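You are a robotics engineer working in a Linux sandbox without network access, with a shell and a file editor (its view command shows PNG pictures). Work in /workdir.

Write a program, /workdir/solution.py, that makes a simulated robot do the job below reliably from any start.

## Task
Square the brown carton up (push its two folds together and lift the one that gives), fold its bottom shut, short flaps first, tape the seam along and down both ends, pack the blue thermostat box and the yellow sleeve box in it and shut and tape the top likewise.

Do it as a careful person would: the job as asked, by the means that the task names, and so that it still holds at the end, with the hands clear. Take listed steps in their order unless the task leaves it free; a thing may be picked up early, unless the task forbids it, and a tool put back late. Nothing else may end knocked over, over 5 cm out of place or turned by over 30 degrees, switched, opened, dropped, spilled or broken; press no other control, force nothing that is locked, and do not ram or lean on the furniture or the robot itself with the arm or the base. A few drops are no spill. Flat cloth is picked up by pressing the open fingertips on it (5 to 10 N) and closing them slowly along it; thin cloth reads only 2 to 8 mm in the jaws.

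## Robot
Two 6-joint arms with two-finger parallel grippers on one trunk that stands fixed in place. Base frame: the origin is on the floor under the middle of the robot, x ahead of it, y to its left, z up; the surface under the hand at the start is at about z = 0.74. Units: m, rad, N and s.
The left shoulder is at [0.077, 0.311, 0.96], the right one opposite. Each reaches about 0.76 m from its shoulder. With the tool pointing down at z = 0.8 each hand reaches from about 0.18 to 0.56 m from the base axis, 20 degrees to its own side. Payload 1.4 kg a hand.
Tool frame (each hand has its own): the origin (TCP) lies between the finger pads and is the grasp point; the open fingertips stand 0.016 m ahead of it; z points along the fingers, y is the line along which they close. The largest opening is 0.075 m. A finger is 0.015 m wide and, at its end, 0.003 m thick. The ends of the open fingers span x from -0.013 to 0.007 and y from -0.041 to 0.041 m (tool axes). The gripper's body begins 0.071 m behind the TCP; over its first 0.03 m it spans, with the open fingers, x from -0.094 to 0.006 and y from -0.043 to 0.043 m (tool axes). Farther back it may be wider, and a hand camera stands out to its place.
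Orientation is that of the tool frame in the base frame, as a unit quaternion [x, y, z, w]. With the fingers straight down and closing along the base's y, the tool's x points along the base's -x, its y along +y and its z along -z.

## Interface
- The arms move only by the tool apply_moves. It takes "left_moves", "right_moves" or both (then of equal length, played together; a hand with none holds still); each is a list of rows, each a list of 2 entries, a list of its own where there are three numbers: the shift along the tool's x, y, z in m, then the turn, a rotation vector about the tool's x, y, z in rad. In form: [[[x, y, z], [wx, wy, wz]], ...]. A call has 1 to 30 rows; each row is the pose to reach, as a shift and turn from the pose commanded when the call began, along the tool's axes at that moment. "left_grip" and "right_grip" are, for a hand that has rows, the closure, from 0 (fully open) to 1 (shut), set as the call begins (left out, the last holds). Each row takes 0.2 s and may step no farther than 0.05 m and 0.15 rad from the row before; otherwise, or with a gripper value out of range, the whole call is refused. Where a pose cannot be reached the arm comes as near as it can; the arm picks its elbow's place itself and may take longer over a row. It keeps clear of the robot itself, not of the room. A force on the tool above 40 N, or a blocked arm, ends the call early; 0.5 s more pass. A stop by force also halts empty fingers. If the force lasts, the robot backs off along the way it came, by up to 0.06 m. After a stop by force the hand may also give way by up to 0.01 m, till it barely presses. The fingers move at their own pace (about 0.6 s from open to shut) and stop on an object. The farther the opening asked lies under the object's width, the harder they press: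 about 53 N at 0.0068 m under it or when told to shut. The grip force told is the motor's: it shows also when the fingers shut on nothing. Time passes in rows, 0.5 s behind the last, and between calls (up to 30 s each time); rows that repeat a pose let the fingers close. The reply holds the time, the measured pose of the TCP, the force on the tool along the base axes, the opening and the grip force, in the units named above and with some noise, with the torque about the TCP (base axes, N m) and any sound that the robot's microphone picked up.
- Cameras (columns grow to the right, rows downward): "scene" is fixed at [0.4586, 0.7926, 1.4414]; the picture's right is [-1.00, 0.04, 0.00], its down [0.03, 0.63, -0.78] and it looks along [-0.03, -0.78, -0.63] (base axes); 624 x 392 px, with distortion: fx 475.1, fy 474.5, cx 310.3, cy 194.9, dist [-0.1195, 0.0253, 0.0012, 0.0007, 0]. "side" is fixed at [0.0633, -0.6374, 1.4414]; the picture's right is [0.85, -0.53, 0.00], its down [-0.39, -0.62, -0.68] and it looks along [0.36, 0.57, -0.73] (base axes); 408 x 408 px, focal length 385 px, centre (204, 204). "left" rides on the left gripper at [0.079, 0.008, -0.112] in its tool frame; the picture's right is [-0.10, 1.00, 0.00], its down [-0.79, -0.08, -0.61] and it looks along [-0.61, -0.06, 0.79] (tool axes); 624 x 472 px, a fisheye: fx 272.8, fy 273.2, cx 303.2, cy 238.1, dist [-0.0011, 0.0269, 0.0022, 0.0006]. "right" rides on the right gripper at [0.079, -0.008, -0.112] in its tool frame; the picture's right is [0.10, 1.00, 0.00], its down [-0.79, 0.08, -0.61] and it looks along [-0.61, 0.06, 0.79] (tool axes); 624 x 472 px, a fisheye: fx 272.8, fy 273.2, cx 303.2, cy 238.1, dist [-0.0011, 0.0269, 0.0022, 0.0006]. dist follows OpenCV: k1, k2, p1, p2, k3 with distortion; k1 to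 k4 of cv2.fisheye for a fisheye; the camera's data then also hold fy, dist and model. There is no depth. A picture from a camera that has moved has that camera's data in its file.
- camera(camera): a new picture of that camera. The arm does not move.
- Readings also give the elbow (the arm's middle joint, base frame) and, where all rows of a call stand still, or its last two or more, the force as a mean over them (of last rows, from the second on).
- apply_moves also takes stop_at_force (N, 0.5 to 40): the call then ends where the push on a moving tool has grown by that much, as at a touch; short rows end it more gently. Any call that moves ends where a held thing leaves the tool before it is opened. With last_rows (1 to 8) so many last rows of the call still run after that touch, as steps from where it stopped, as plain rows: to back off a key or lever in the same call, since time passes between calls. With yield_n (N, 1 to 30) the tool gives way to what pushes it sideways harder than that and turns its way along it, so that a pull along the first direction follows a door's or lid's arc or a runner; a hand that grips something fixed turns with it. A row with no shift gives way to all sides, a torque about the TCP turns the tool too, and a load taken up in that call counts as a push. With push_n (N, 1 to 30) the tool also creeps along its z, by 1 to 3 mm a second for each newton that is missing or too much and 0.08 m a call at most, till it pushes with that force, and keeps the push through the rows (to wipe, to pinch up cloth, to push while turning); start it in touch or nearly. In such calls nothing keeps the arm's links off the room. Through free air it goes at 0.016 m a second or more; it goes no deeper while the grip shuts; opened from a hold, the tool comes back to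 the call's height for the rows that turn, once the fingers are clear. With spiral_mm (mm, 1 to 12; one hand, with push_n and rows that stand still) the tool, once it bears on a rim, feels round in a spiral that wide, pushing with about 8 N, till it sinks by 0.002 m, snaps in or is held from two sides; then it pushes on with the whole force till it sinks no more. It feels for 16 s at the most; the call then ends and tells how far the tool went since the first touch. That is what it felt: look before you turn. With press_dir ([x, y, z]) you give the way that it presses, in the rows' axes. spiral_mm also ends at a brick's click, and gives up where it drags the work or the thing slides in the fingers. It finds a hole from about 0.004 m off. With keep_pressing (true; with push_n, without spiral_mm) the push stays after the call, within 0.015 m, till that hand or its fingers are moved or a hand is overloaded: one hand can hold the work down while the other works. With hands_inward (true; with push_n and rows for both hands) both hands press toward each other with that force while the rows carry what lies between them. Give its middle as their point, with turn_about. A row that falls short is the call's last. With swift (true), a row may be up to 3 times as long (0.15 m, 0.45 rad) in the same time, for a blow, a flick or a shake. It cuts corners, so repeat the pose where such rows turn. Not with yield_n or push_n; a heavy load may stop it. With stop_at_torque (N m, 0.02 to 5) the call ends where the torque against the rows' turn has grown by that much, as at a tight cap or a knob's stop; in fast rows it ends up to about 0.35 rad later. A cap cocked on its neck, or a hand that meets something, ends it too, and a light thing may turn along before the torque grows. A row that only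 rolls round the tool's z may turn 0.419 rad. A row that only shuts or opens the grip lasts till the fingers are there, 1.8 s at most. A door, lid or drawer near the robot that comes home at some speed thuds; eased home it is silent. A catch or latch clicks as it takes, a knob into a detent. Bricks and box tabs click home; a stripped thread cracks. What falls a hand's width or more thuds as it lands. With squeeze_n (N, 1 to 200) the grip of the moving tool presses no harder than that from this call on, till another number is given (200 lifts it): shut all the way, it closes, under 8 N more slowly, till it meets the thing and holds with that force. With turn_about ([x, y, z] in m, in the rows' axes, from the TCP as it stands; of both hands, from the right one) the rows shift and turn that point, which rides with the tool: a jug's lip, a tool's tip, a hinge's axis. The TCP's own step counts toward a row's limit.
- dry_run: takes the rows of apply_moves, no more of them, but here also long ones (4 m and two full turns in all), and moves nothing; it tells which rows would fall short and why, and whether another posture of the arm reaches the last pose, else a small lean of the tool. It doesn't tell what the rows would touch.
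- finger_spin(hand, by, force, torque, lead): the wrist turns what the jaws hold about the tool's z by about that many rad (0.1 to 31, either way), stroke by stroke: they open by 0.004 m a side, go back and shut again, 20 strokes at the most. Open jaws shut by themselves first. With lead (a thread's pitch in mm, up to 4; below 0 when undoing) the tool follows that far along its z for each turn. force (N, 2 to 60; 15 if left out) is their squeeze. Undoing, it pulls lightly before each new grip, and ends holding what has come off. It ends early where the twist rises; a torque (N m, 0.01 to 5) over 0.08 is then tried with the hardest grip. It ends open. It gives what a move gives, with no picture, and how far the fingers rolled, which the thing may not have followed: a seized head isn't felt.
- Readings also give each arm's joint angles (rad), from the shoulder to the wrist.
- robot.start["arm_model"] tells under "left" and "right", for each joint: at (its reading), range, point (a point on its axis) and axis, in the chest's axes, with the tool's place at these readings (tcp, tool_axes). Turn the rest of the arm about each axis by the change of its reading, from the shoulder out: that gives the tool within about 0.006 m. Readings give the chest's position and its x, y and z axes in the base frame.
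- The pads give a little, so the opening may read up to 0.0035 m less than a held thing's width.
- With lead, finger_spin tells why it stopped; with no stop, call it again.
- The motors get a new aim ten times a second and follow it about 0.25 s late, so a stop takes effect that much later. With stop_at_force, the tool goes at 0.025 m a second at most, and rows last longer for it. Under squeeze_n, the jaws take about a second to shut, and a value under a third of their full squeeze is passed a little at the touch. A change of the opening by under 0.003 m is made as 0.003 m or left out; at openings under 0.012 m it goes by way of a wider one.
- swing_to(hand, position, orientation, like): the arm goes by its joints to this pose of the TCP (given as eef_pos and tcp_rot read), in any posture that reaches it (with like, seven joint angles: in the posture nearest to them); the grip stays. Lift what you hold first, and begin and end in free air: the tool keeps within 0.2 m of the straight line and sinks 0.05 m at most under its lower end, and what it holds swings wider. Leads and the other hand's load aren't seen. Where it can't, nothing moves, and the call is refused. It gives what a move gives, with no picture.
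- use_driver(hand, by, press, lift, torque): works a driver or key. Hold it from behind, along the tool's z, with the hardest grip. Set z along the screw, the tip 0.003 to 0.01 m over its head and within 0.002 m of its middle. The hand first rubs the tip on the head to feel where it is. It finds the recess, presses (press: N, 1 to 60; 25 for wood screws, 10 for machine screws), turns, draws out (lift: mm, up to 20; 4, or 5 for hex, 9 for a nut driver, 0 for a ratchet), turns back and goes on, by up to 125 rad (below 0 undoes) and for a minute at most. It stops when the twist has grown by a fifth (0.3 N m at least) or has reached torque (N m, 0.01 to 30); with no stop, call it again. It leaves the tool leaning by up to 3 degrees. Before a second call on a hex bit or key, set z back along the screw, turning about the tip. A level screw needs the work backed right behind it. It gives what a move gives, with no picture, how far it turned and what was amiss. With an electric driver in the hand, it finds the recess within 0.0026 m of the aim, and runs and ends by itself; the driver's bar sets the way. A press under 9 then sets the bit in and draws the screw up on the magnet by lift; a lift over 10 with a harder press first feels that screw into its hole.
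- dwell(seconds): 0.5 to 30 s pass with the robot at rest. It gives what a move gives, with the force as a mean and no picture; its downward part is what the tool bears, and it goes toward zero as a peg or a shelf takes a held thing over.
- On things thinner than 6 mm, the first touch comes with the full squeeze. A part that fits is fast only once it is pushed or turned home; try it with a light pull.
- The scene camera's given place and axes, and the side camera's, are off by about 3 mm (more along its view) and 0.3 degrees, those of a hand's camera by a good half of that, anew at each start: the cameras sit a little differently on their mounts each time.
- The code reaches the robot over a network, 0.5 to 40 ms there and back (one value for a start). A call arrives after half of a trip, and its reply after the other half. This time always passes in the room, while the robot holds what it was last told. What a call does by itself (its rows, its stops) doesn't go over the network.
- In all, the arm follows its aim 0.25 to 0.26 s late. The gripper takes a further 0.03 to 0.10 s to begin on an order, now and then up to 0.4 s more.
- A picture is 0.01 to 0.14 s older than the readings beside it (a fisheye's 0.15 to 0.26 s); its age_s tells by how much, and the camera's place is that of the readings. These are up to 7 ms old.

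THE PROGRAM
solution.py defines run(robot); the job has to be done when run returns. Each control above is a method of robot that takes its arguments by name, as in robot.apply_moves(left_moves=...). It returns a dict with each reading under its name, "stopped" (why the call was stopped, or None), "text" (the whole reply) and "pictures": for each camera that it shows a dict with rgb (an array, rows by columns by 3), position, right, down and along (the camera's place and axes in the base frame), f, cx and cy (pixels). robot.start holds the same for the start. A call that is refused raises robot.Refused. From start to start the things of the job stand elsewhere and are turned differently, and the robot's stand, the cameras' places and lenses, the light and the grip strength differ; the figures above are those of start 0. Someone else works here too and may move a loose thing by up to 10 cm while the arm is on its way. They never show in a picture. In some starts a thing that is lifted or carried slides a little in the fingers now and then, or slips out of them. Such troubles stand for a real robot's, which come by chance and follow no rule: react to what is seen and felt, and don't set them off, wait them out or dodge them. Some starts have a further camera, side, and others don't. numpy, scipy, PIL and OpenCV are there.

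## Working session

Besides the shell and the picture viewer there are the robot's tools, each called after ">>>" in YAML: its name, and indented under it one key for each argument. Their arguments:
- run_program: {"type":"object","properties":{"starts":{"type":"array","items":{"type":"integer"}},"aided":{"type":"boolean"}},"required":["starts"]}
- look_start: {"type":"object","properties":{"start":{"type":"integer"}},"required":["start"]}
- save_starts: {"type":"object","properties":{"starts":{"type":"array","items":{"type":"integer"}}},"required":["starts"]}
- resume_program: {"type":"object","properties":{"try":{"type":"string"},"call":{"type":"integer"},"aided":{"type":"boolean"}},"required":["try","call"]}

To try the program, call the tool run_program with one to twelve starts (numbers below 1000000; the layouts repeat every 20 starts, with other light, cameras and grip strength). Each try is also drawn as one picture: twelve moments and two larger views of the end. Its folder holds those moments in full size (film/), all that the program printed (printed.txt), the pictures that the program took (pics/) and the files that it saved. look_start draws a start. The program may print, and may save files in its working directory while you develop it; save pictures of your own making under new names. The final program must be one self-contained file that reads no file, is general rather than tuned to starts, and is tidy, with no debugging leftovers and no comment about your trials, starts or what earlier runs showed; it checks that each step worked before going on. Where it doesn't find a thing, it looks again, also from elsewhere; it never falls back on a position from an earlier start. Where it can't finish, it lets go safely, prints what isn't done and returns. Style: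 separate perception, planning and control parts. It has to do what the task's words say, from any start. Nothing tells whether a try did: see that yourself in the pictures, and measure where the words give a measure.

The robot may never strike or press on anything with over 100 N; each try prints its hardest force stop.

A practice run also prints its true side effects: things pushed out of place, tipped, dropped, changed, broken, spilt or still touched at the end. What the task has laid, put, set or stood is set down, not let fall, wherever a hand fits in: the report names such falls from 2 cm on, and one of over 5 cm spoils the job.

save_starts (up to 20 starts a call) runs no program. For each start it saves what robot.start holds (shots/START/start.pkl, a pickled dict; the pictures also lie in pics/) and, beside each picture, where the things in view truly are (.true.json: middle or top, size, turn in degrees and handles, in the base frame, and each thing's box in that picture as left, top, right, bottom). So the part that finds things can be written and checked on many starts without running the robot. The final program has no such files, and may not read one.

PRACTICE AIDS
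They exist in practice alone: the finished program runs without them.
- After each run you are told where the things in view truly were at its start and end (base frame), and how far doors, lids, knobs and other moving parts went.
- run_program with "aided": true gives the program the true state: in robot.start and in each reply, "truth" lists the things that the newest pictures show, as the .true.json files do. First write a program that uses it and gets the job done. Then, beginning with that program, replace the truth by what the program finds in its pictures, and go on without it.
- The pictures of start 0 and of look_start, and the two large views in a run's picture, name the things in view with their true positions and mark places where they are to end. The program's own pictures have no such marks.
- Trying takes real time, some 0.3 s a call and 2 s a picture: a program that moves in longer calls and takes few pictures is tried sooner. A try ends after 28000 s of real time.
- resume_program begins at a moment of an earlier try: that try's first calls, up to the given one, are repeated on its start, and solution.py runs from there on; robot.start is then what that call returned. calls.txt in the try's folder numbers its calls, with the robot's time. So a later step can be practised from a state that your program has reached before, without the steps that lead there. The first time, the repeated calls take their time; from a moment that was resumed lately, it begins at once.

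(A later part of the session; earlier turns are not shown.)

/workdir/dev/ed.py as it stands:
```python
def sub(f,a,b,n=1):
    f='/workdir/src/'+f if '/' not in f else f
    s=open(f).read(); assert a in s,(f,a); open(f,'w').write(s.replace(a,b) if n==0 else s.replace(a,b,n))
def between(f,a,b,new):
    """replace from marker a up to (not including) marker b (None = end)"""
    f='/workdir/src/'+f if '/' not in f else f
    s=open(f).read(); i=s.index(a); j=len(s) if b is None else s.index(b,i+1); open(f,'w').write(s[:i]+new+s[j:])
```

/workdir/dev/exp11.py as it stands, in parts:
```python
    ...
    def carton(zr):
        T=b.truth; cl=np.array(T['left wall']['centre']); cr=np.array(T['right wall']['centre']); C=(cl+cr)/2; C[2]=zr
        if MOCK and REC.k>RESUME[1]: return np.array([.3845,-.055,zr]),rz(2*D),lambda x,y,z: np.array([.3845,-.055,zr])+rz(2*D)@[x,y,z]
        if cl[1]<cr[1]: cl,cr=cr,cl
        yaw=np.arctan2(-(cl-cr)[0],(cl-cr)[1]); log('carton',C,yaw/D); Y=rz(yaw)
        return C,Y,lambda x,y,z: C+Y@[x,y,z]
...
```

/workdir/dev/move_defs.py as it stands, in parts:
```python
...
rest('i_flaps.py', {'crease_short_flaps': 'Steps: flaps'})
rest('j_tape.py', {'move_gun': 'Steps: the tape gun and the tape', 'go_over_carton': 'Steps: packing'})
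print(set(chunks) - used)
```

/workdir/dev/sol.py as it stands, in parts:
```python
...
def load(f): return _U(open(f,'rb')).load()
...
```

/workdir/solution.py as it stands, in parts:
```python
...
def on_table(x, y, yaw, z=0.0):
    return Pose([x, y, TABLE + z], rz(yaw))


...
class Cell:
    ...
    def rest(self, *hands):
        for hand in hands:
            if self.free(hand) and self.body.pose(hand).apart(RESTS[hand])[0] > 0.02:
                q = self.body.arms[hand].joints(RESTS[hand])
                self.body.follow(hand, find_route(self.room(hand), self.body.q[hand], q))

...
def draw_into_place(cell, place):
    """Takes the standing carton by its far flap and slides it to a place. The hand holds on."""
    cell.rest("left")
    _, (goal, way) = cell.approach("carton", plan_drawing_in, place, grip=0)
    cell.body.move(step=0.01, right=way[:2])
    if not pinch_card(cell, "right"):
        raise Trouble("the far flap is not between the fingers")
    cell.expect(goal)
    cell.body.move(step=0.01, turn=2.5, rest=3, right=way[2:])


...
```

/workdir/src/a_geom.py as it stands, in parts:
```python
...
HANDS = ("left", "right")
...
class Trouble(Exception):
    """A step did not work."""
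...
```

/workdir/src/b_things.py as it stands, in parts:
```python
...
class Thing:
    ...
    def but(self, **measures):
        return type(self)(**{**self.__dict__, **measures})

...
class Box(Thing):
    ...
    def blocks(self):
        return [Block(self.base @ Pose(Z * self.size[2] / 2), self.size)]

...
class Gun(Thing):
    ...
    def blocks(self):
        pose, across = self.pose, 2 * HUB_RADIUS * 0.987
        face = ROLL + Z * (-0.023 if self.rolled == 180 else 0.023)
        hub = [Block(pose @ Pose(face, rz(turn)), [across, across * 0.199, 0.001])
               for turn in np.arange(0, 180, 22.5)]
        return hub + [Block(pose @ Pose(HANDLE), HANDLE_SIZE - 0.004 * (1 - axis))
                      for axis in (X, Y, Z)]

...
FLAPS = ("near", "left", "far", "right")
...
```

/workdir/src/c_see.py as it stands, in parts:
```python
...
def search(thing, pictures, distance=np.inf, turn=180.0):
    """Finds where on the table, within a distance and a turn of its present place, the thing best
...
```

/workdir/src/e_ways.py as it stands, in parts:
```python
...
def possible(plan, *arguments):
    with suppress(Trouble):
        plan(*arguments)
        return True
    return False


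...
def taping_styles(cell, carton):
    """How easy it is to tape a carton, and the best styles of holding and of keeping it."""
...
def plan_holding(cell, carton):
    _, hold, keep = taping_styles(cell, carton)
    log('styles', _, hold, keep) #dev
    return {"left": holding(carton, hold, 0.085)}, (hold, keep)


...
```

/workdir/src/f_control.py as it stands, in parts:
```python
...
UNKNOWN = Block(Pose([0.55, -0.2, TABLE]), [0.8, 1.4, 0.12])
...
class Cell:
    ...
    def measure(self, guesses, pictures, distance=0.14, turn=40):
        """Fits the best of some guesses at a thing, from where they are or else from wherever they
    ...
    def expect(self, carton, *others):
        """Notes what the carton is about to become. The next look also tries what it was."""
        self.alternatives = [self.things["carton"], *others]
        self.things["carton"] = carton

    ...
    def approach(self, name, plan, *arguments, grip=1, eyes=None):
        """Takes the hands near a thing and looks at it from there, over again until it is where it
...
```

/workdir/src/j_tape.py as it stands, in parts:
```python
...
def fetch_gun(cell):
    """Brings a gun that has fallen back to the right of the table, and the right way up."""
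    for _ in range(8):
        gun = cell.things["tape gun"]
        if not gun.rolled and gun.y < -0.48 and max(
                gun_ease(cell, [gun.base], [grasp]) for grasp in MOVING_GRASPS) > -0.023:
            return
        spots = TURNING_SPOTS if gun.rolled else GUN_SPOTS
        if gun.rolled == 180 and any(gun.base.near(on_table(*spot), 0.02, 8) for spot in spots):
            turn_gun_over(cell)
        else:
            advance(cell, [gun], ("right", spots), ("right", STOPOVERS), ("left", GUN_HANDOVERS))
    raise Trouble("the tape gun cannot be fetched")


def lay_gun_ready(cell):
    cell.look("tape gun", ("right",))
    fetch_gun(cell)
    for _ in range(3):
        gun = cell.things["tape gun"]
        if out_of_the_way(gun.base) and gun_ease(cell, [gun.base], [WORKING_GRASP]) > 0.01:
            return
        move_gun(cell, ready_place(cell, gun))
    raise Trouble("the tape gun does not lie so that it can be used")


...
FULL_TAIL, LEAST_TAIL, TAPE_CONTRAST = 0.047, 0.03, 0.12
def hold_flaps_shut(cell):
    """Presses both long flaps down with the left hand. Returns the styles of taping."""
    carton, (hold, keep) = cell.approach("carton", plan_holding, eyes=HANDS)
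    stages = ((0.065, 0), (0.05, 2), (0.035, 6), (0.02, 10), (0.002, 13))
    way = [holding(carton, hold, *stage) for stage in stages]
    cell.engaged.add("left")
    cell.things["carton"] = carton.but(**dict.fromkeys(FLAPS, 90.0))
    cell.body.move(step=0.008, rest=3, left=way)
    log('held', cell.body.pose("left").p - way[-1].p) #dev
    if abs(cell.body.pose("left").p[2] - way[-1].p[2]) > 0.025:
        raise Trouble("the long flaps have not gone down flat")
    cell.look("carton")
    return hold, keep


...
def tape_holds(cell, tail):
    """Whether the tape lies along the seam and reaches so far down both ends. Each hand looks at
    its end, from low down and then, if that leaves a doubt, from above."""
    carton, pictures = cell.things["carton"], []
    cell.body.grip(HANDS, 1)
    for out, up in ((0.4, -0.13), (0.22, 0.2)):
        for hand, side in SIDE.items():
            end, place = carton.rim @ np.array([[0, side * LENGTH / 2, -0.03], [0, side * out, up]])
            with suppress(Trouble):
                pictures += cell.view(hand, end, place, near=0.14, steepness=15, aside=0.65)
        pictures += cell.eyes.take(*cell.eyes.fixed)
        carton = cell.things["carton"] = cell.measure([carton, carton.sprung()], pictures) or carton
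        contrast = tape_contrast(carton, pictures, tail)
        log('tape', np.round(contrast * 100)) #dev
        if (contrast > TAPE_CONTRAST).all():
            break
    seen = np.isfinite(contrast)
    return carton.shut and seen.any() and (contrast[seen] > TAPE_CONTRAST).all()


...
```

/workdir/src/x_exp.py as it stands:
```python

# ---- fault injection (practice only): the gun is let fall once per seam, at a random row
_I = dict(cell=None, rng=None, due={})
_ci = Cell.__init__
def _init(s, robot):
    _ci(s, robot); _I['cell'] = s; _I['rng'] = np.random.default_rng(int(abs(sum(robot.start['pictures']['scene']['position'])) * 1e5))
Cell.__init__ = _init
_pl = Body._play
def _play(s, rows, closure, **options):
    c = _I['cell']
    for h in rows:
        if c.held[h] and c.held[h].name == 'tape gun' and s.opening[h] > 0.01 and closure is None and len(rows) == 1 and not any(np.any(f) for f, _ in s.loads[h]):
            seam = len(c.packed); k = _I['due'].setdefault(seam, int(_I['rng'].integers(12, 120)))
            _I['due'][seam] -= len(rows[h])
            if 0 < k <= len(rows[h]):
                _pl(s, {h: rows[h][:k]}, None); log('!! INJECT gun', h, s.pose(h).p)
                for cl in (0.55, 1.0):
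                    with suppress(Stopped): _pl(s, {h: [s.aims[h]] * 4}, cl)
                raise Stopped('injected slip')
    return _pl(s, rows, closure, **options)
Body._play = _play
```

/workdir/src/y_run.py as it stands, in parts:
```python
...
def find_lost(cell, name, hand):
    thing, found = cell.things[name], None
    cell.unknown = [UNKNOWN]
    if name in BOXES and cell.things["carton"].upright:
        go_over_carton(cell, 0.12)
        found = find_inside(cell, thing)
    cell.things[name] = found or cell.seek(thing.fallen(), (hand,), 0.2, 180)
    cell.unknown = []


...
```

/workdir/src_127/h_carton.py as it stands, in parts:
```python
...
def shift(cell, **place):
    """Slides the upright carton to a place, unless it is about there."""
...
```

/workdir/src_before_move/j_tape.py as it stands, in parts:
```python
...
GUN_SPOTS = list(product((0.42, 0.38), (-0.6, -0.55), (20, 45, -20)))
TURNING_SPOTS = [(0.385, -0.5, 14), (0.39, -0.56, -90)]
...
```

```bash
cd /workdir && sed -n 525,600p runs/131_start6031/log.txt | grep -v "^T \|^choose" | cut -c1-165 | sed 's/ e\[[^]]*\]//' | awk 'NR<6 || NR>14'; sed -n 343,380p runs/131_start6031/log.txt | cut -c1-175 | grep "^#\|!!"
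```

```text
!! INJECT gun right [ 0.497 -0.276  1.053]
 [515] t=881 r [ 0.502 -0.276  1.064] 1.9d F[1. 0. 1.] w0.034
   TEXT ['stopped in row 1 (left hand): the force on the tool passed its limit at 40 N (the readings are from after the stop); the commanded pose is now the measured
 [516] t=883 r [ 0.502 -0.275  1.064] 0.0d F[ 1. -1. -0.] w0.000
!! retry injected slip
 [530] t=909 l [ 0.4   -0.226  0.931] 1.1d F[-4.  6. -1.] w0.000
 [531] t=910 l [ 0.4   -0.226  0.931] 1.1d F[-3.  5.  1.] w0.000
 [533] t=916 r [ 0.472 -0.353  0.945] 0.7d F[ 4. -3.  0.] w0.038
# [536] fit89 tape g q=0.89 ri26/30 le14/14 ri0/0 sc2/3 si0/0 x=0.561 y=-0.459 yaw=-247 sd2.5 err [ -1.   2. -20.] yaw 1.4 tilt 90 handle [17.  9. -3.]
 [537] t=920 l [ 0.4   -0.226  0.931] 1.1d F[-4.  6. -1.] w0.000 r [ 0.472 -0.353  0.946] e[-0. -2. -1.] 0.5d F[ 2. -1. -1.] w0.000
 [538] t=924 l [0.349 0.121 0.842] 9.9d F[ 5. -7. 14.] w0.000
 [540] t=930 r [ 0.433 -0.28   0.899] 1.0d F[ 3. -1. -1.] w0.000
# [543] fit90 carton q=0.29 le13/104 ri15/46 sc31/42 si4/25 x=0.357 y=0.058 yaw=-13 sd5.2  l[ 24 -36   0] n[-40  26   0] n[ 46 -74   0] f[-12 -57   0] | btf=52 ftf=9
tape [-1.  0.  0. -3. 15.  2.  1.  1.  0.  3.  2. -0. -0. -0.  1.  2.  1.]
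 [544] t=934 l [0.329 0.011 0.955] 0.8d F[-4.  2. -2.] w0.000
 [546] t=938 r [ 0.433 -0.183  0.975] 1.0d F[ 4. -1. -1.] w0.000
# [549] fit91 carton q=0.14 le5/96 ri21/55 sc9/44 si2/44 le6/117 ri7/49 sc13/73 si10/40 x=0.338 y=0.061 yaw=10 near=48 left=48 far=47 right=42 sd2.3  l[-51  24   0] 
tape [ 1.  0.  0.  5. 15.  2.  1.  1.  1. 42. 25. 56. 55. 56. 12. 37. 50.]
# [551] fit92 tape g q=0.60 sc3/5 ri0/0 x=0.570 y=-0.462 yaw=-243 sd17.8 err [  8.  -1. -20.] yaw 4.6 tilt 90 handle [30. 10. -3.]
 [552] t=943 r [ 0.471 -0.479  0.915] 0.3d F[-3.  2. -0.] w0.000
# [555] fit93 tape g q=0.95 ri52/54 sc1/2 si6/6 x=0.560 y=-0.460 yaw=-247 sd3.1 err [ -2.   1. -20.] yaw 0.8 tilt 90 handle [15.  7. -3.]
 [556] t=948 r [ 0.604 -0.55   0.823] 0.3d F[-9.  3.  1.] w0.000
# [558] fit94 tape g q=0.81 sc1/2 ri70/86 x=0.561 y=-0.460 yaw=-247 sd2.5 err [ -1.   1. -20.] yaw 0.7 tilt 90 handle [15.  7. -3.]
 [559] t=954 r [ 0.554 -0.527  0.82 ] 0.3d F[-0. -0. -2.] w0.000
# [561] fit95 tape g q=0.83 sc0/12 ri96/104 x=0.529 y=-0.442 yaw=-275 sd2.3 err [  2.   0. -20.] yaw 0.3 tilt 90 handle [20. -1. -3.]
 [562] t=957 r [ 0.53  -0.536  0.825] 0.4d F[-7.  4. -0.] w0.000
# [564] fit96 tape g q=0.85 sc0/10 ri86/91 x=0.525 y=-0.445 yaw=-275 sd2.3 err [ -2.  -3. -20.] yaw -0.1 tilt 90 handle [15. -4. -3.]
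 [565] t=963 r [ 0.477 -0.514  0.822] 0.2d F[ 0.  0. -4.] w0.000
# [567] fit97 tape g q=0.92 sc4/4 ri118/128 x=0.501 y=-0.423 yaw=-302 sd2.3 err [  2.   1. -20.] yaw 0.5 tilt 90 handle [17. -9. -3.]
 [568] t=966 r [ 0.458 -0.505  0.823] 0.8d F[ 5. -2. -1.] w0.000
# [570] fit98 tape g q=0.96 sc4/4 ri95/99 x=0.500 y=-0.423 yaw=-302 sd2.3 err [  1.   1. -20.] yaw 0.6 tilt 90 handle [17. -9. -3.]
 [571] t=971 r [ 0.414 -0.471  0.822] 0.3d F[-1. -0. -2.] w0.000
# [573] fit99 tape g q=0.96 sc8/8 ri88/92 x=0.482 y=-0.402 yaw=-330 sd2.4 err [  2.   1. -20.] yaw 0.5 tilt 90 handle [ 11. -15.  -3.]
 [574] t=976 r [ 0.399 -0.451  0.833] 1.2d F[ 0. -0.  0.] w0.075
# [576] fit100 tape g q=0.64 sc8/8 ri31/53 x=0.482 y=-0.405 yaw=-331 sd2.8 err [  2.  -2. -20.] yaw -0.5 tilt 90 handle [ 10. -16.  -3.]
 [577] t=981 r [ 0.423 -0.437  0.781] 0.2d F[-3.  2.  2.] w0.075
 [578] t=983 r [ 0.423 -0.436  0.781] 0.3d F[-1. -3.  2.] w0.034
 [579] t=987 r [ 0.421 -0.431  0.796] 4.9d F[-2.  5. -1.] w0.034
 [580] t=988 r [ 0.424 -0.429  0.803] 2.3d F[ 1. -4. -3.] w0.075
 [581] t=992 r [ 0.392 -0.469  0.837] 0.2d F[-0. -0. -2.] w0.074
# [583] fit101 tape g q=0.79 sc9/9 ri47/62 x=0.463 y=-0.437 yaw=1 sd4.3 err [8. 3. 0.] yaw 0.1 tilt 0 handle [8. 2. 0.]
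 [584] t=996 r [ 0.389 -0.456  0.833] 0.8d F[ 2. -2. -2.] w0.074
# [586] fit102 tape g q=1.00 sc8/8 ri79/79 x=0.458 y=-0.441 yaw=1 sd2.5 err [ 3. -1.  0.] yaw -0.0 tilt 0 handle [ 3. -1.  0.]
 [587] t=1001 r [ 0.392 -0.461  0.767] 0.5d F[-2.  1.  2.] w0.074
 [588] t=1003 r [ 0.392 -0.46   0.766] 0.5d F[-3.  1.  2.] w0.022
 [589] t=1004 r [ 0.394 -0.461  0.801] 2.3d F[ 0. -0. -6.] w0.022
 [590] t=1007 r [ 0.364 -0.642  0.805] 2.3d F[-5.  5. -3.] w0.022
# [591] fit103 tape g q=0.93 ri39/42 x=-0.058 y=0.017 z=0.044 yaw=180 pitch=-13 roll=180 sd1.5 err [ 4. -1. -3.] yaw -0.2 tilt 1 handle [ 4. -1. -6.]
 [592] t=1009 r [ 0.363 -0.64   0.776] 1.9d F[ 0. -1. -2.] w0.022
 [593] t=1010 r [ 0.36  -0.641  0.77 ] 0.4d F[-6.  6. -3.] w0.022
 [594] t=1012 r [ 0.361 -0.641  0.771] 0.5d F[-3.  2. -1.] w0.075
 [595] t=1014 r [ 0.354 -0.643  0.838] 0.8d F[-0.  1. -2.] w0.075
# [597] fit104 tape g q=1.00 sc7/7 ri76/76 x=0.416 y=-0.607 yaw=20 sd2.5 err [ 1. -2.  0.] yaw -0.1 tilt 0 handle [ 1. -1.  0.]
styles 0.028 -163 -154
# [346] fit57 blue t q=0.99 sc17/17 le65/66 x=0.290 y=0.151 yaw=2 sd2.4 err [-0.  1.  0.] yaw -0.1 tilt 0
!! retry the arms have no room to take the blue thermostat box
# [353] fit58 carton q=0.92 sc41/42 le76/80 ri101/116 x=0.363 y=-0.005 yaw=19 near=1 left=-1 far=-3 right=1 sd1.6  f[2 0 0] n[2 0 0] l[1 1 0] r[1 1 0] | bbf=90 fbf=90 lbf=90 l
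# [360] fit59 carton q=0.88 sc34/34 le100/117 ri103/118 x=0.367 y=-0.101 yaw=5 near=1 left=-3 far=-4 right=1 sd1.6  f[ 1 -2  0] n[ 1 -1  0] l[ 1 -1  0] r[ 1 -1  0] | bbf=90 fb
# [363] fit60 blue t q=1.00 sc22/22 le66/66 x=0.289 y=0.149 yaw=2 sd2.4 err [-1. -1.  0.] yaw -0.4 tilt 0
!! retry a move stopped: stopped in row 5 (left hand): the held thing left the tool; the commanded pose is now the measured one
```

```bash
cd /workdir && sed -n 512,545p runs/131_start6031/log.txt | grep -v "^choose" | cut -c1-235 | sed 's/ e\[[^]]*\]//'; sed -n '/^class Carton/,$p' src/b_things.py; dev/sheet runs/131_start6031 512 550 scene
```

```text
# [501] fit84 carton q=0.98 sc62/62 le90/91 ri3/5 x=0.397 y=-0.102 yaw=29 near=36 far=38 sd2.5  f[ 1 -5  0] n[ 1 -3  0] l[ 1 -3  0] r[ 0 -4  0] | btf=36 fbf=90 ftf=39 ltf=86 lw=90 rbf=90 rtf=86
styles 0.02 -157 -134
 [502] t=856 l [ 0.325 -0.086  0.852] 9.1d F[ 1. -1. 28.] w0.000
held [-0.012  0.002 -0.005]
# [505] fit85 carton q=0.99 sc54/54 le106/106 ri9/10 x=0.388 y=-0.103 yaw=33 sd3.8  f[ 1 -2  0] n[ 1 -2  0] l[ 1 -2  0] r[ 2 -1  0] | btf=90 fbf=90 ftf=86 ltf=90 lw=90 rbf=90 rtf=90
 [506] t=863 r [ 0.38  -0.663  0.842] 0.4d F[-4.  8.  0.] w0.075
 [507] t=865 r [ 0.377 -0.674  0.834] 0.3d F[ 1. -2.  1.] w0.075
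# [509] fit86 tape g q=0.98 sc7/9 ri80/80 x=0.408 y=-0.610 yaw=45 sd2.4 err [-11.  -5.   0.] yaw -0.4 tilt 0 handle [-11.  -4.   0.]
 [510] t=869 r [ 0.372 -0.669  0.766] 0.3d F[-1. -0.  1.] w0.075
 [511] t=871 r [ 0.373 -0.669  0.765] 0.3d F[ 4. -7.  2.] w0.022
 [512] t=873 r [ 0.373 -0.668  0.811] 4.2d F[ 6. -9. -4.] w0.022
 [513] t=879 r [ 0.501 -0.288  1.046] 4.5d F[ 7. -3. -2.] w0.022
 [514] t=880 r [ 0.497 -0.276  1.053] 5.0d F[ 5. -2. -2.] w0.022
!! INJECT gun right [ 0.497 -0.276  1.053]
 [515] t=881 r [ 0.502 -0.276  1.064] 1.9d F[1. 0. 1.] w0.034
   TEXT ['stopped in row 1 (left hand): the force on the tool passed its limit at 40 N (the readings are from after the stop); the commanded pose is now the measured one']
 [516] t=883 r [ 0.502 -0.275  1.064] 0.0d F[ 1. -1. -0.] w0.000
!! retry injected slip
 [517] t=884 r [ 0.502 -0.275  1.064] 0.0d F[ 0. -0. -1.] w0.038
 [518] t=885 l [ 0.318 -0.099  0.901] 8.8d F[ 5. -3.  0.] w0.000
 [519] t=886 r [ 0.502 -0.274  1.064] 0.0d F[-0. -0. -0.] w0.038
 [520] t=888 l [ 0.335 -0.079  0.963] 8.7d F[-6.  2. -0.] w0.000
 [521] t=892 l [0.285 0.475 0.961] 9.5d F[3. 3. 1.] w0.000
 [522] t=897 r [ 0.271 -0.469  1.   ] 0.3d F[-3.  3. -1.] w0.038
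# [525] fit87 carton q=0.89 sc71/78 le7/7 ri25/31 x=0.383 y=-0.108 yaw=36 sd3.5  f[-2  0  0] n[-1  0  0] r[0 0 0] | bbf=90 btf=52 ftf=50 rtf=87
 [526] t=901 r [ 0.476 -0.376  0.906] 1.0d F[-5.  1.  0.] w0.038
# [529] fit88 tape g q=0.00 ri0/26 sc0/27 si0/8 x=0.528 y=-0.283 yaw=-144 sd20.0 err [-35. 178. -20.] yaw -77.1 tilt 90 handle [ -5. 333.  -3.]
 [530] t=909 l [ 0.4   -0.226  0.931] 1.1d F[-4.  6. -1.] w0.000
 [531] t=910 l [ 0.4   -0.226  0.931] 1.1d F[-3.  5.  1.] w0.000
 [533] t=916 r [ 0.472 -0.353  0.945] 0.7d F[ 4. -3.  0.] w0.038
# [536] fit89 tape g q=0.89 ri26/30 le14/14 ri0/0 sc2/3 si0/0 x=0.561 y=-0.459 yaw=-247 sd2.5 err [ -1.   2. -20.] yaw 1.4 tilt 90 handle [17.  9. -3.]
 [537] t=920 l [ 0.4   -0.226  0.931] 1.1d F[-4.  6. -1.] w0.000 r [ 0.472 -0.353  0.946] e[-0. -2. -1.] 0.5d F[ 2. -1. -1.] w0.000
 [538] t=924 l [0.349 0.121 0.842] 9.9d F[ 5. -7. 14.] w0.000
class Carton(Thing):
    """The tube of four walls with its flaps.

    Its own frame has x across, y along the seam and z along the tube, toward the four flaps that
    are being worked on. These are named as seen from the robot and bent inward by so many degrees;
    'under' is the bend of the four at the other end. 'wall' is 90 when it is square. It lies with
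    its z toward the robot, or stands.
    """

    lying, wall, under, sway = False, 90.0, 0.0, 0.0
    near = left = far = right = 0.0
    name, colour = "carton", "card"

    @property
    def upright(self):
        return self.under > 45 and not self.lying

    @property
    def shut(self):
        return min(self.near, self.far) > 80

    @property
    def doubts(self):
        loose = {name: 8 for name in FLAPS if getattr(self, name) < 90}
        doubts = dict(Thing.doubts) if self.lying else {**Thing.doubts, **loose}
        if self.under < 45 and not self.lying:
            doubts["sway"] = 3
        if self.under < 45 and self.wall > 5 and loose:
            doubts["wall"] = 11
        return doubts

    @property
    def pose(self):
        if self.lying:
            return self.base @ Pose(Z * (CARD + WIDTH * sin(self.wall) / 2), ry(-90))
        below = FLAP if self.under < 45 else CARD / 2
        return self.base @ Pose(Z * below, ry(self.sway)) @ Pose(Z * HEIGHT / 2)

    @property
    def rim(self):
        """The frame at the middle of the long flaps' hinges."""
        return self.pose @ Pose(Z * HEIGHT / 2)

    def walls(self):
        """For each wall its length and its frame: x outward, y along it."""
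        h, s = WIDTH * sin(self.wall) / 2, WIDTH * cos(self.wall) / 2
        walls = {"near": (LENGTH, (-h, s), 180), "far": (LENGTH, (h, -s), 0),
                 "left": (WIDTH, (0, LENGTH / 2), self.wall),
                 "right": (WIDTH, (0, -LENGTH / 2), self.wall + 180)}
        pose = self.pose
        return {name: (length, pose @ Pose([*at, 0], rz(turn)) @ Pose(X * CARD / 2))
                for name, (length, at, turn) in walls.items()}

    def hinge(self, name):
        """The frame on a flap's hinge: x outward, z along the unbent flap."""
        length, wall = self.walls()[name]
        return wall @ Pose(Z * (HEIGHT / 2 - CARD * (length == WIDTH)))

    def flap(self, name, bend):
        """The same frame, turned with the flap."""
        return self.hinge(name) @ Pose(R=ry(-bend))

    def sheared(self, wall, fixed):
        """A copy with another wall angle, in which the named wall has stayed in its place."""
        other = self.but(wall=wall)
        shift = self.walls()[fixed][1].p - other.walls()[fixed][1].p
        return other.but(x=self.x + shift[0], y=self.y + shift[1])

    def sprung(self):
        """A copy in which folded flaps have sprung back."""
        return self.but(**{name: min(getattr(self, name), 48.0) for name in FLAPS})

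    def blocks(self):
        blocks = []
        for name, (length, wall) in self.walls().items():
            half = HEIGHT / 2 - CARD * (length == WIDTH)
            blocks.append(Block(wall, [CARD, length, 2 * half]))
            for end, bend in ((np.eye(3), getattr(self, name)), (rx(180), self.under)):
                hinge = wall @ Pose(end[:, 2] * half, end @ ry(-bend))
                reach = FLAP + CARD / 2 * (bend >= 90)
                blocks.append(Block(hinge @ Pose(Z * reach / 2), [CARD, length - 0.005, reach]))
        return blocks

    def hull(self):
        """One block round it."""
        pose = self.pose
        corners = pose.inv() @ np.vstack([block.corners() for block in self.blocks()])
        low, high = corners.min(axis=0), corners.max(axis=0)
        return Block(pose @ Pose((low + high) / 2), high - low)


FLAT = Carton(lying=True, wall=2.0)
6
```

View /workdir/v/a.png

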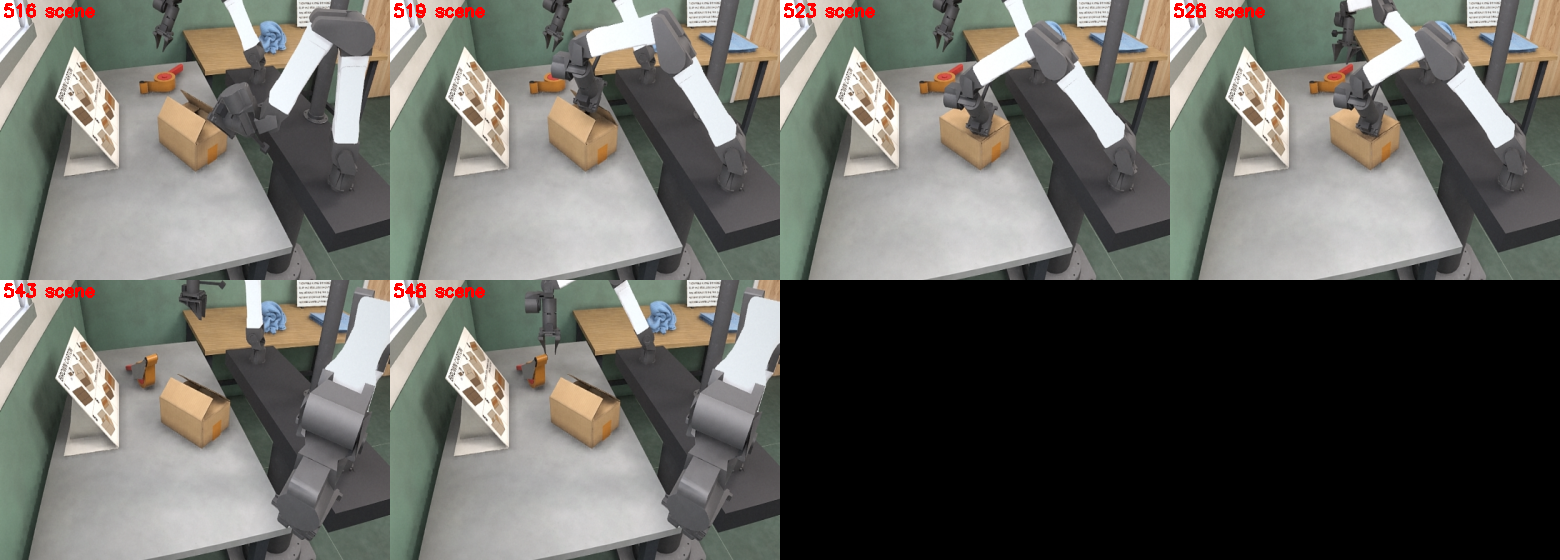

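```bash
cd /workdir && cat runs/1[0-3]*/log.txt runs/09[5-9]*/log.txt | grep "^styles" | awk '{print $2}' | sort -g | awk '{a[NR]=$1} END{print NR; for(i=1;i<=30;i++) printf "%s ", a[i]; print ""; print a[int(NR/2)]}'; sed -n '/^def squeeze_along/,/^def shift/p' src/h_carton.py; sed -n '/^def between_tips/,/^def plan_squeezing/p' src/e_ways.py; grep -n "PACKING_PLACE =\|STANDING_PLACES =" -A2 src/*.py
dev/sp <<'EOF'
def log(*a): pass
for step in (9,14):
    cell,_,_=load(f'/workdir/runs/131_start6035/step{step}.pkl'); c=cell.things['carton']; print(step,round(c.x,3),round(c.y,3),round(c.yaw))
    for dx in (-.1,-.05,0,.05,.1):
        o=''
        for dy in (-.1,-.05,0,.05,.1):
            d=c.but(x=c.x+dx,y=c.y+dy); o+=f" {taping_styles(cell,d)[0]*1e3:4.0f}{'S' if possible(plan_shifting,cell,d,c) else '-'}"
        print(dx,o)
    print([ (a,round(taping_styles(cell,c.but(yaw=a))[0]*1e3),possible(plan_shifting,cell,c.but(yaw=a),c)) for a in (0,15,25,50,60,70)])
EOF
```

```text
244
-0.039 -0.036 -0.034 -0.034 -0.034 -0.033 -0.033 -0.029 -0.029 -0.022 -0.022 -0.001 0.006 0.009 0.012 0.013 0.013 0.014 0.014 0.015 0.016 0.016 0.016 0.017 0.017 0.017 0.017 0.017 0.017 0.018 
0.023
def squeeze_along(cell, plan, goal, *arguments, others=()):
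    """Takes the carton between two fingertips to a goal. Returns what it has become, which may
    also be one of the others."""
    body, (_, ways) = cell.body, cell.approach("carton", plan, goal, *arguments)
    cell.expect(goal, *others)
    body.move(step=0.006, rest=2, **{hand: way[:3] for hand, way in ways.items()})
    body.move(step=0.01, turn=3, rest=2, **{hand: way[3:-2] for hand, way in ways.items()})
    tell('rolled') #dev
    body.move(step=0.008, rest=2, **{hand: way[-2:] for hand, way in ways.items()})
    return cell.look("carton")


def shift(cell, **place):
def between_tips(hand, pivot, yaw, pitch, force=0.0, out=0.0):
    """A fingertip on the carton's end wall, on the line along the seam through a pivot."""
    outward = rz(yaw) @ Y * SIDE[hand]
    R = rz(yaw) @ ry(-pitch) @ frame([0, -SIDE[hand], -1], -X)
    return pressing(pivot + outward * (LENGTH / 2 + 0.004 + out), R, -force * outward)


def squeezing_way(hand, stages):
    """A hand's poses that squeeze the carton, take it through stages (pivot, yaw, pitch) and let
    it go."""
    way = [between_tips(hand, *stages[0], 0, out) for out in (0.035, 0.005)]
    for a, b in zip(stages, stages[1:]):
        way += [between_tips(hand, *[u + share * (v - u) for u, v in zip(a, b)], 7)
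                for share in (0, 0.33, 0.67)]
    return way + [between_tips(hand, *stages[-1], force, out)
                  for force, out in ((7, 0), (0, 0.003), (0, 0.035))]


def plan_squeezing(cell, options):
src/e_ways.py:247:STANDING_PLACES = [Carton(x=0.345, y=-0.08, yaw=9), Carton(x=0.345, y=-0.1, yaw=6)]
src/e_ways.py-248-EDGE_GRIPS = [Pose([0, along, 0.06], rx(skew) @ frame(-Z, side * Y))
src/e_ways.py-249-              for skew, along, side in product((30, 15, 0, 45), (0.035, 0), (-1, 1))]
--
src/e_ways.py:308:PACKING_PLACE = {"x": 0.365, "y": -0.005, "yaw": 20.0}
src/e_ways.py-309-
src/e_ways.py-310-
9 0.398 -0.102 38
-0.1   -50S  -52S  -41S  -36S  -24S
-0.05    -2S   -2S   -0S    7S  -15S
0    -1-   12S   21S   14S  -18S
0.05   -14-   -6-   15S    6S  -26S
0.1   -24-  -16-  -10-   -6-  -14-
[(0, -34, True), (15, -28, True), (25, -10, True), (50, 10, False), (60, 0, False), (70, -8, False)]
14 0.413 -0.12 31
-0.1   -15S  -15S   -7S  -12S  -27S
-0.05    11S   28S   27S    4S  -25S
0    -7S   21S   24S    2S  -29S
0.05   -18-   -9S    8S  -12S  -28S
0.1   -29-  -21-  -20S  -26S  -35S
[(0, -36, True), (15, -35, True), (25, -2, True), (50, 9, False), (60, -1, False), (70, -8, False)]
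```

```bash
cd /workdir && grep -c "^styles -0.0[2-9]" runs/1[0-3]*/log.txt runs/09[5-9]*/log.txt | grep -v ":0"; cat > /tmp/mv.py <<'EOF'
# which things jumped between consecutive good fits without being handled? (someone else)
import glob,re,numpy as np,collections
C=collections.Counter()
for f in sorted(glob.glob('/workdir/runs/*/log.txt')):
    r=f.split('/')[3]
    try: k=int(r.split('_')[0])
    except: continue
    if k<80: continue
    step=None; prev=None
    L=open(f).read().split('\n')
    for i,l in enumerate(L):
        if l.startswith('== step'): step=l.split()[3]; prev=None
        m=re.search(r'fit\d+ carton q=(\S+).* x=(\S+) y=(\S+)',l)
        if m and step in('tape_seam','pack','crease_short_flaps'):
            p=np.array([float(m[2]),float(m[3])])
            if prev is not None and np.linalg.norm(p-prev)>.035: print(r,step,i,prev,p)
            prev=p
EOF
python3 /tmp/mv.py | head -30
```

```text
runs/131_start6031/log.txt:11
088_start1102 pack 442 [ 0.364 -0.003] [ 0.365 -0.099]
088_start1102 pack 476 [ 0.365 -0.099] [ 0.366 -0.005]
088_start1102 pack 494 [ 0.366 -0.005] [ 0.366 -0.099]
088_start1102 pack 522 [ 0.366 -0.099] [ 0.366 -0.005]
088_start1108 pack 424 [ 0.362 -0.002] [ 0.365 -0.098]
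088_start1108 pack 453 [ 0.365 -0.098] [ 0.367 -0.005]
088_start1108 pack 469 [ 0.366 -0.004] [ 0.366 -0.098]
088_start1110 pack 372 [ 0.361 -0.006] [ 0.367 -0.101]
088_start1110 pack 400 [ 0.367 -0.101] [ 0.368 -0.007]
089_start1107 pack 390 [ 0.363 -0.004] [ 0.293 -0.132]
089_start1129 crease_short_flaps 294 [ 0.353 -0.076] [ 0.213 -0.131]
089_start1129 crease_short_flaps 298 [ 0.213 -0.131] [0.42  0.054]
089_start1129 crease_short_flaps 303 [0.42  0.054] [ 0.271 -0.131]
089_start1129 crease_short_flaps 314 [ 0.27  -0.133] [ 0.31 -0.1 ]
089_start1129 crease_short_flaps 321 [ 0.31 -0.07] [ 0.297 -0.111]
089_start1129 crease_short_flaps 333 [ 0.296 -0.112] [ 0.353 -0.039]
102_start3027 pack 340 [ 0.363 -0.003] [ 0.367 -0.1  ]
102_start3027 pack 368 [ 0.366 -0.1  ] [ 0.365 -0.005]
102_start3034 pack 310 [ 0.363 -0.002] [ 0.366 -0.099]
102_start3034 pack 338 [ 0.365 -0.099] [ 0.366 -0.006]
120_start4011 pack 32 [0.357 0.003] [ 0.363 -0.099]
120_start4011 pack 95 [ 0.365 -0.099] [ 0.366 -0.006]
122_start4025 pack 33 [ 0.357 -0.01 ] [ 0.364 -0.093]
122_start4025 pack 85 [ 0.366 -0.096] [ 0.37  -0.007]
124_start4025 pack 53 [ 0.359 -0.009] [ 0.367 -0.101]
125_start4025 pack 53 [ 0.359 -0.009] [ 0.367 -0.1  ]
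125_start4025 pack 67 [ 0.364 -0.101] [ 0.38  -0.062]
125_start4025 pack 109 [ 0.386 -0.078] [ 0.369 -0.007]
126_start4025 pack 53 [ 0.359 -0.009] [ 0.367 -0.101]
126_start4025 pack 94 [ 0.367 -0.101] [ 0.368 -0.006]
```

```bash
cd /workdir && python3 - <<'EOF'
exec(open('dev/ed.py').read())
sub('b_things.py','''    def sprung(self):
''','''    def pressed_shut(self):
        return self.but(**dict.fromkeys(FLAPS, 90.0))

    def sprung(self):
''')
sub('e_ways.py','''    _, hold, keep = taping_styles(cell, carton)
    log('styles', _, hold, keep) #dev
''','''    rating, hold, keep = taping_styles(cell, carton)
    log('styles', rating, hold, keep) #dev
    if rating < -0.018:
        raise Trouble("the carton does not stand where it can be taped")
''')
sub('j_tape.py','''    carton, (hold, keep) = cell.approach("carton", plan_holding, eyes=HANDS)
''','''    if not possible(plan_holding, cell, cell.things["carton"]):
        shift(cell, x=0.4, y=-0.1, yaw=35.0)
    carton, (hold, keep) = cell.approach("carton", plan_holding, eyes=HANDS)
''')
sub('j_tape.py','carton.but(**dict.fromkeys(FLAPS, 90.0))','carton.pressed_shut()')
sub('j_tape.py','''    carton, pictures = cell.things["carton"], []
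    cell.body.grip''','''    carton, pictures = cell.things["carton"].pressed_shut(), []
    cell.body.grip''')
sub('j_tape.py','''        carton = cell.things["carton"] = cell.measure([carton, carton.sprung()], pictures) or carton
''','''        carton = cell.measure([carton, carton.sprung()], pictures) or carton
''')
between('j_tape.py','''    return carton.shut and seen.any()''','''    lay_gun_ready(cell)
    hold, keep''','''    if carton.shut and seen.any() and (contrast[seen] > TAPE_CONTRAST).all():
        cell.things["carton"], cell.alternatives = carton, []
        return True
    cell.expect(carton.sprung(), carton.pressed_shut())
    return False


def tape_seam(cell):
    """Lays a strip of tape. A seam that seems shut already gets another only if it needs it, and
    till that is known the arms keep off the space into which its flaps could spring back."""
    again = cell.things["carton"].shut
    if again:
        cell.expect(cell.things["carton"].sprung())
        if tape_holds(cell, FULL_TAIL):
            return
''')
sub('y_run.py','''    cell.unknown = [UNKNOWN]
''','''    cell.unknown = [UNKNOWN, *cell.things["carton"].sprung().blocks()]
''')
EOF
sed -n 256,275p runs/131_start6030/log.txt | cut -c1-200 | sed 's/ e\[[^]]*\]//'; grep -n "retry" -B4 runs/131_start6009/log.txt | grep -A0 -B4 "out of reach" | cut -c1-260;  grep -n "held thing left" -B3 runs/131_start6034/log.txt runs/131_start6038/log.txt | cut -c14-220 | head -14
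```

```text
 [254] t=433 r [ 0.325 -0.007  1.17 ] 3.9d F[ -2.   0. -10.] w0.022
 [255] t=434 l [0.412 0.013 0.969] 0.9d F[-4.  1. -1.] w0.000
 [256] t=438 r [ 0.439 -0.127  1.162] 3.6d F[ -4.  -3. -10.] w0.022
!! INJECT gun right [ 0.439 -0.127  1.162]
 [257] t=440 r [ 0.444 -0.125  1.173] 1.1d F[-0.  0. -3.] w0.034
 [258] t=441 r [ 0.443 -0.124  1.174] 0.9d F[ 1.  0. -1.] w0.000
!! retry injected slip
 [259] t=443 r [ 0.443 -0.123  1.176] 0.5d F[3. 1. 3.] w0.038
 [260] t=444 l [0.412 0.013 0.969] 0.1d F[-1.  0. -0.] w0.000
 [261] t=445 r [ 0.444 -0.124  1.176] 0.1d F[0. 0. 0.] w0.038
 [262] t=449 r [ 0.413 -0.2    0.98 ] 0.9d F[-1.  1.  0.] w0.038
# [265] fit42 tape g q=0.00 ri0/31 sc0/0 si0/0 x=0.456 y=-0.115 yaw=130 sd20.0 err [  30.   -0. -191.] yaw 1.3 tilt 90 handle [  49.    8. -152.]
 [266] t=453 l [ 0.426 -0.038  0.997] 0.7d F[ 4. -2.  1.] w0.000
 [268] t=455 r [ 0.386 -0.175  0.982] 1.0d F[-4. -2. -3.] w0.038
# [271] fit43 tape g q=0.17 ri0/0 le0/5 ri1/1 sc0/0 si0/0 x=0.478 y=0.233 yaw=22 sd16.7 err [  52.  348. -191.] yaw 73.5 tilt 90 handle [ -82.  365. -152.]
 [272] t=464 l [ 0.481 -0.018  0.965] 0.8d F[-3.  0.  0.] w0.000
 [273] t=465 l [ 0.481 -0.018  0.965] 0.8d F[-3.  2. -1.] w0.000
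 [275] t=470 r [ 0.489 -0.152  1.011] 0.8d F[2. 0. 1.] w0.038
# [278] fit44 tape g q=0.08 ri0/30 le0/0 ri0/2 le0/9 ri5/22 sc0/0 si0/0 x=0.460 y=-0.112 yaw=128 sd17.1 err [  34.    3. -191.] yaw -0.8 tilt 90 handle [  51.    8. -152.]
 [279] t=479 l [0.271 0.47  1.   ] 1.0d F[3. 3. 2.] w0.000
--
289- [298] t=505 r [ 0.416 -0.45   0.775] e[-3. -7. 12.] 4.6d F[-2.  3. 12.] w0.022
290- [299] t=506 r [ 0.418 -0.443  0.762] e[-1. -1.  0.] 0.7d F[ 1.  1. -0.] w0.075
291- [300] t=507 r [ 0.416 -0.437  0.777] e[  1. -17. -43.] 1.3d F[ 3.  0. -3.] w0.075
292-   TEXT ['right hand out of reach, approached as far as the arm can: row 2 (row 2: the arm would meet the other arm; short by 0.013 m and 0.0 rad)']
293:!! retry a move stopped: out of reach
t6034/log.txt-303- [297] t=522 l [0.33  0.204 0.771] e[ 0. -1.  2.] 0.4d F[-1.  0.  2.] w0.053
t6034/log.txt-304- [298] t=523 l [0.33  0.204 0.803] e[ 1. -1. -2.] 0.8d F[ 1.  1. -6.] w0.053
t6034/log.txt-305- [299] t=528 l [0.329 0.231 0.907] e[-35. 242. -78.] 60.8d F[0. 1. 0.] w0.026
t6034/log.txt:306:   TEXT ['stopped in row 5 (left hand): the held thing left the tool; the commanded pose is now the measured one']
t6034/log.txt:307:!! retry a move stopped: stopped in row 5 (left hand): the held thing left the tool; the commanded pose is now the measured one

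t6038/log.txt-200- [211] t=338 r [ 0.274 -0.62   0.762] e[ 0. -0. -1.] 0.4d F[-0.  0.  1.] w0.022
t6038/log.txt-201- [212] t=339 r [ 0.276 -0.624  0.81 ] e[-9. -2. -8.] 3.6d F[ 1. -3. -5.] w0.022
t6038/log.txt-202- [213] t=343 r [ 0.369 -0.573  0.893] e[ -84. -105. -118.] 81.5d F[ 0. -2.  0.] w0.000
t6038/log.txt:203:   TEXT ['stopped in row 12 (right hand): the held thing left the tool; the commanded pose is now the measured one']
t6038/log.txt:204:!! retry a move stopped: stopped in row 12 (right hand): the held thing left the tool; the commanded pose is now the measured one
```

View /workdir/runs/131_start6030/film.png

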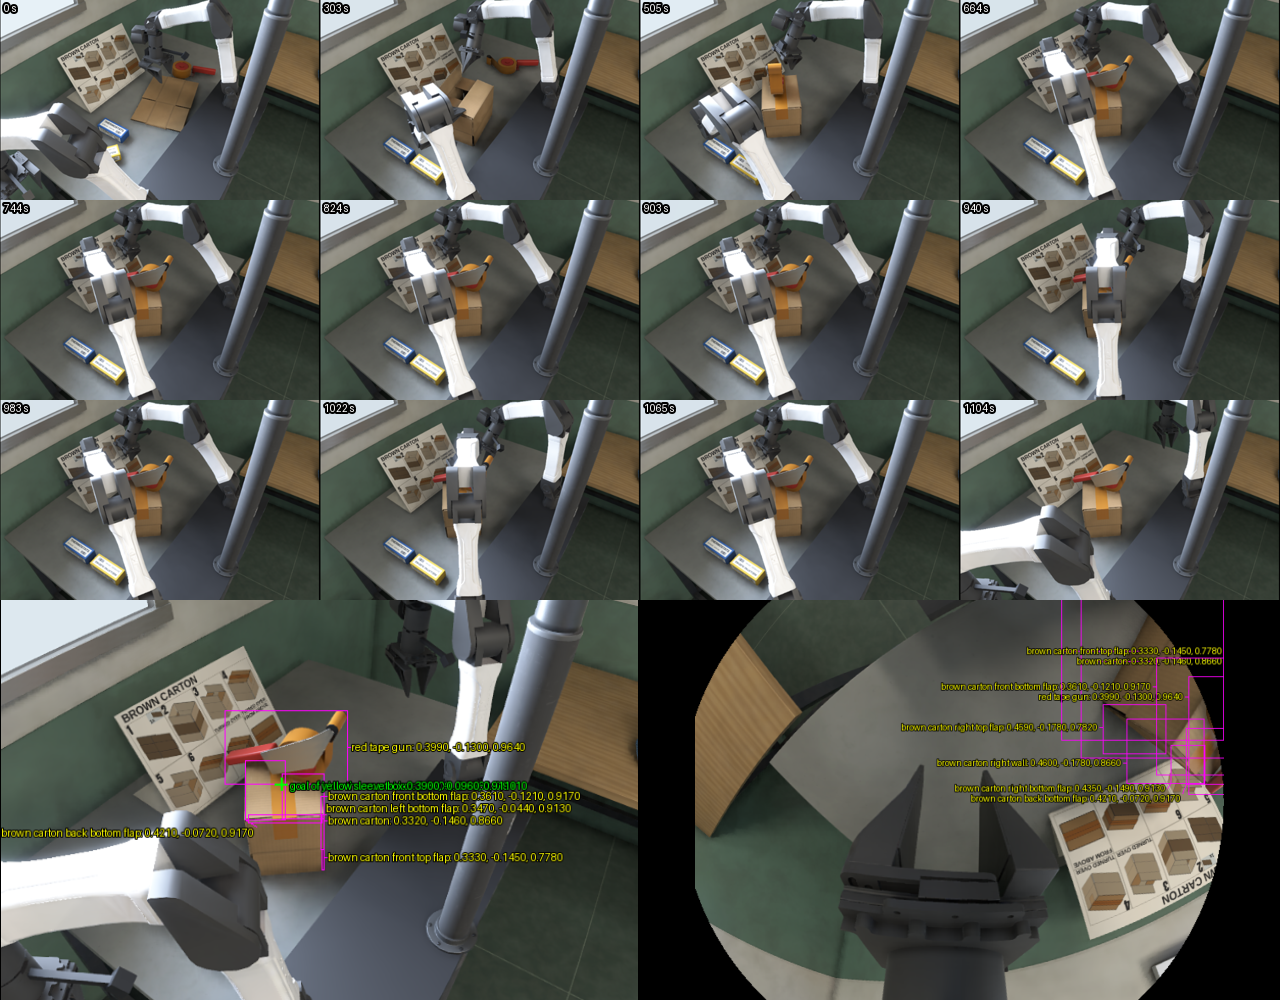

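```bash
cd /workdir && python3 - <<'EOF'
exec(open('dev/ed.py').read())
sub('j_tape.py','''        spots = TURNING_SPOTS if gun.rolled else GUN_SPOTS
''','''        cell.rest("left")
        spots = TURNING_SPOTS if gun.rolled else GUN_SPOTS
''')
EOF
cat > dev/inject_place.py <<'EOF'

# ---- fault injection (practice only): the carton is left in a bad place, and the first tape check is skipped
_I = dict(done=set())
_tp, _th = taping_place, tape_holds
def taping_place(cell, pitch):
    return on_table(0.36, 0.0, 24) if cell.packed else on_table(0.36, -0.04, 14)
def tape_holds(cell, tail):
    if len(cell.packed) not in _I['done']:
        _I['done'].add(len(cell.packed)); raise Trouble('injected doubt')
    return _th(cell, tail)
EOF
cp dev/inject_place.py src/x_exp.py; dev/build.sh - && python3 -m py_compile solution.py
```

```text
(no output)
```

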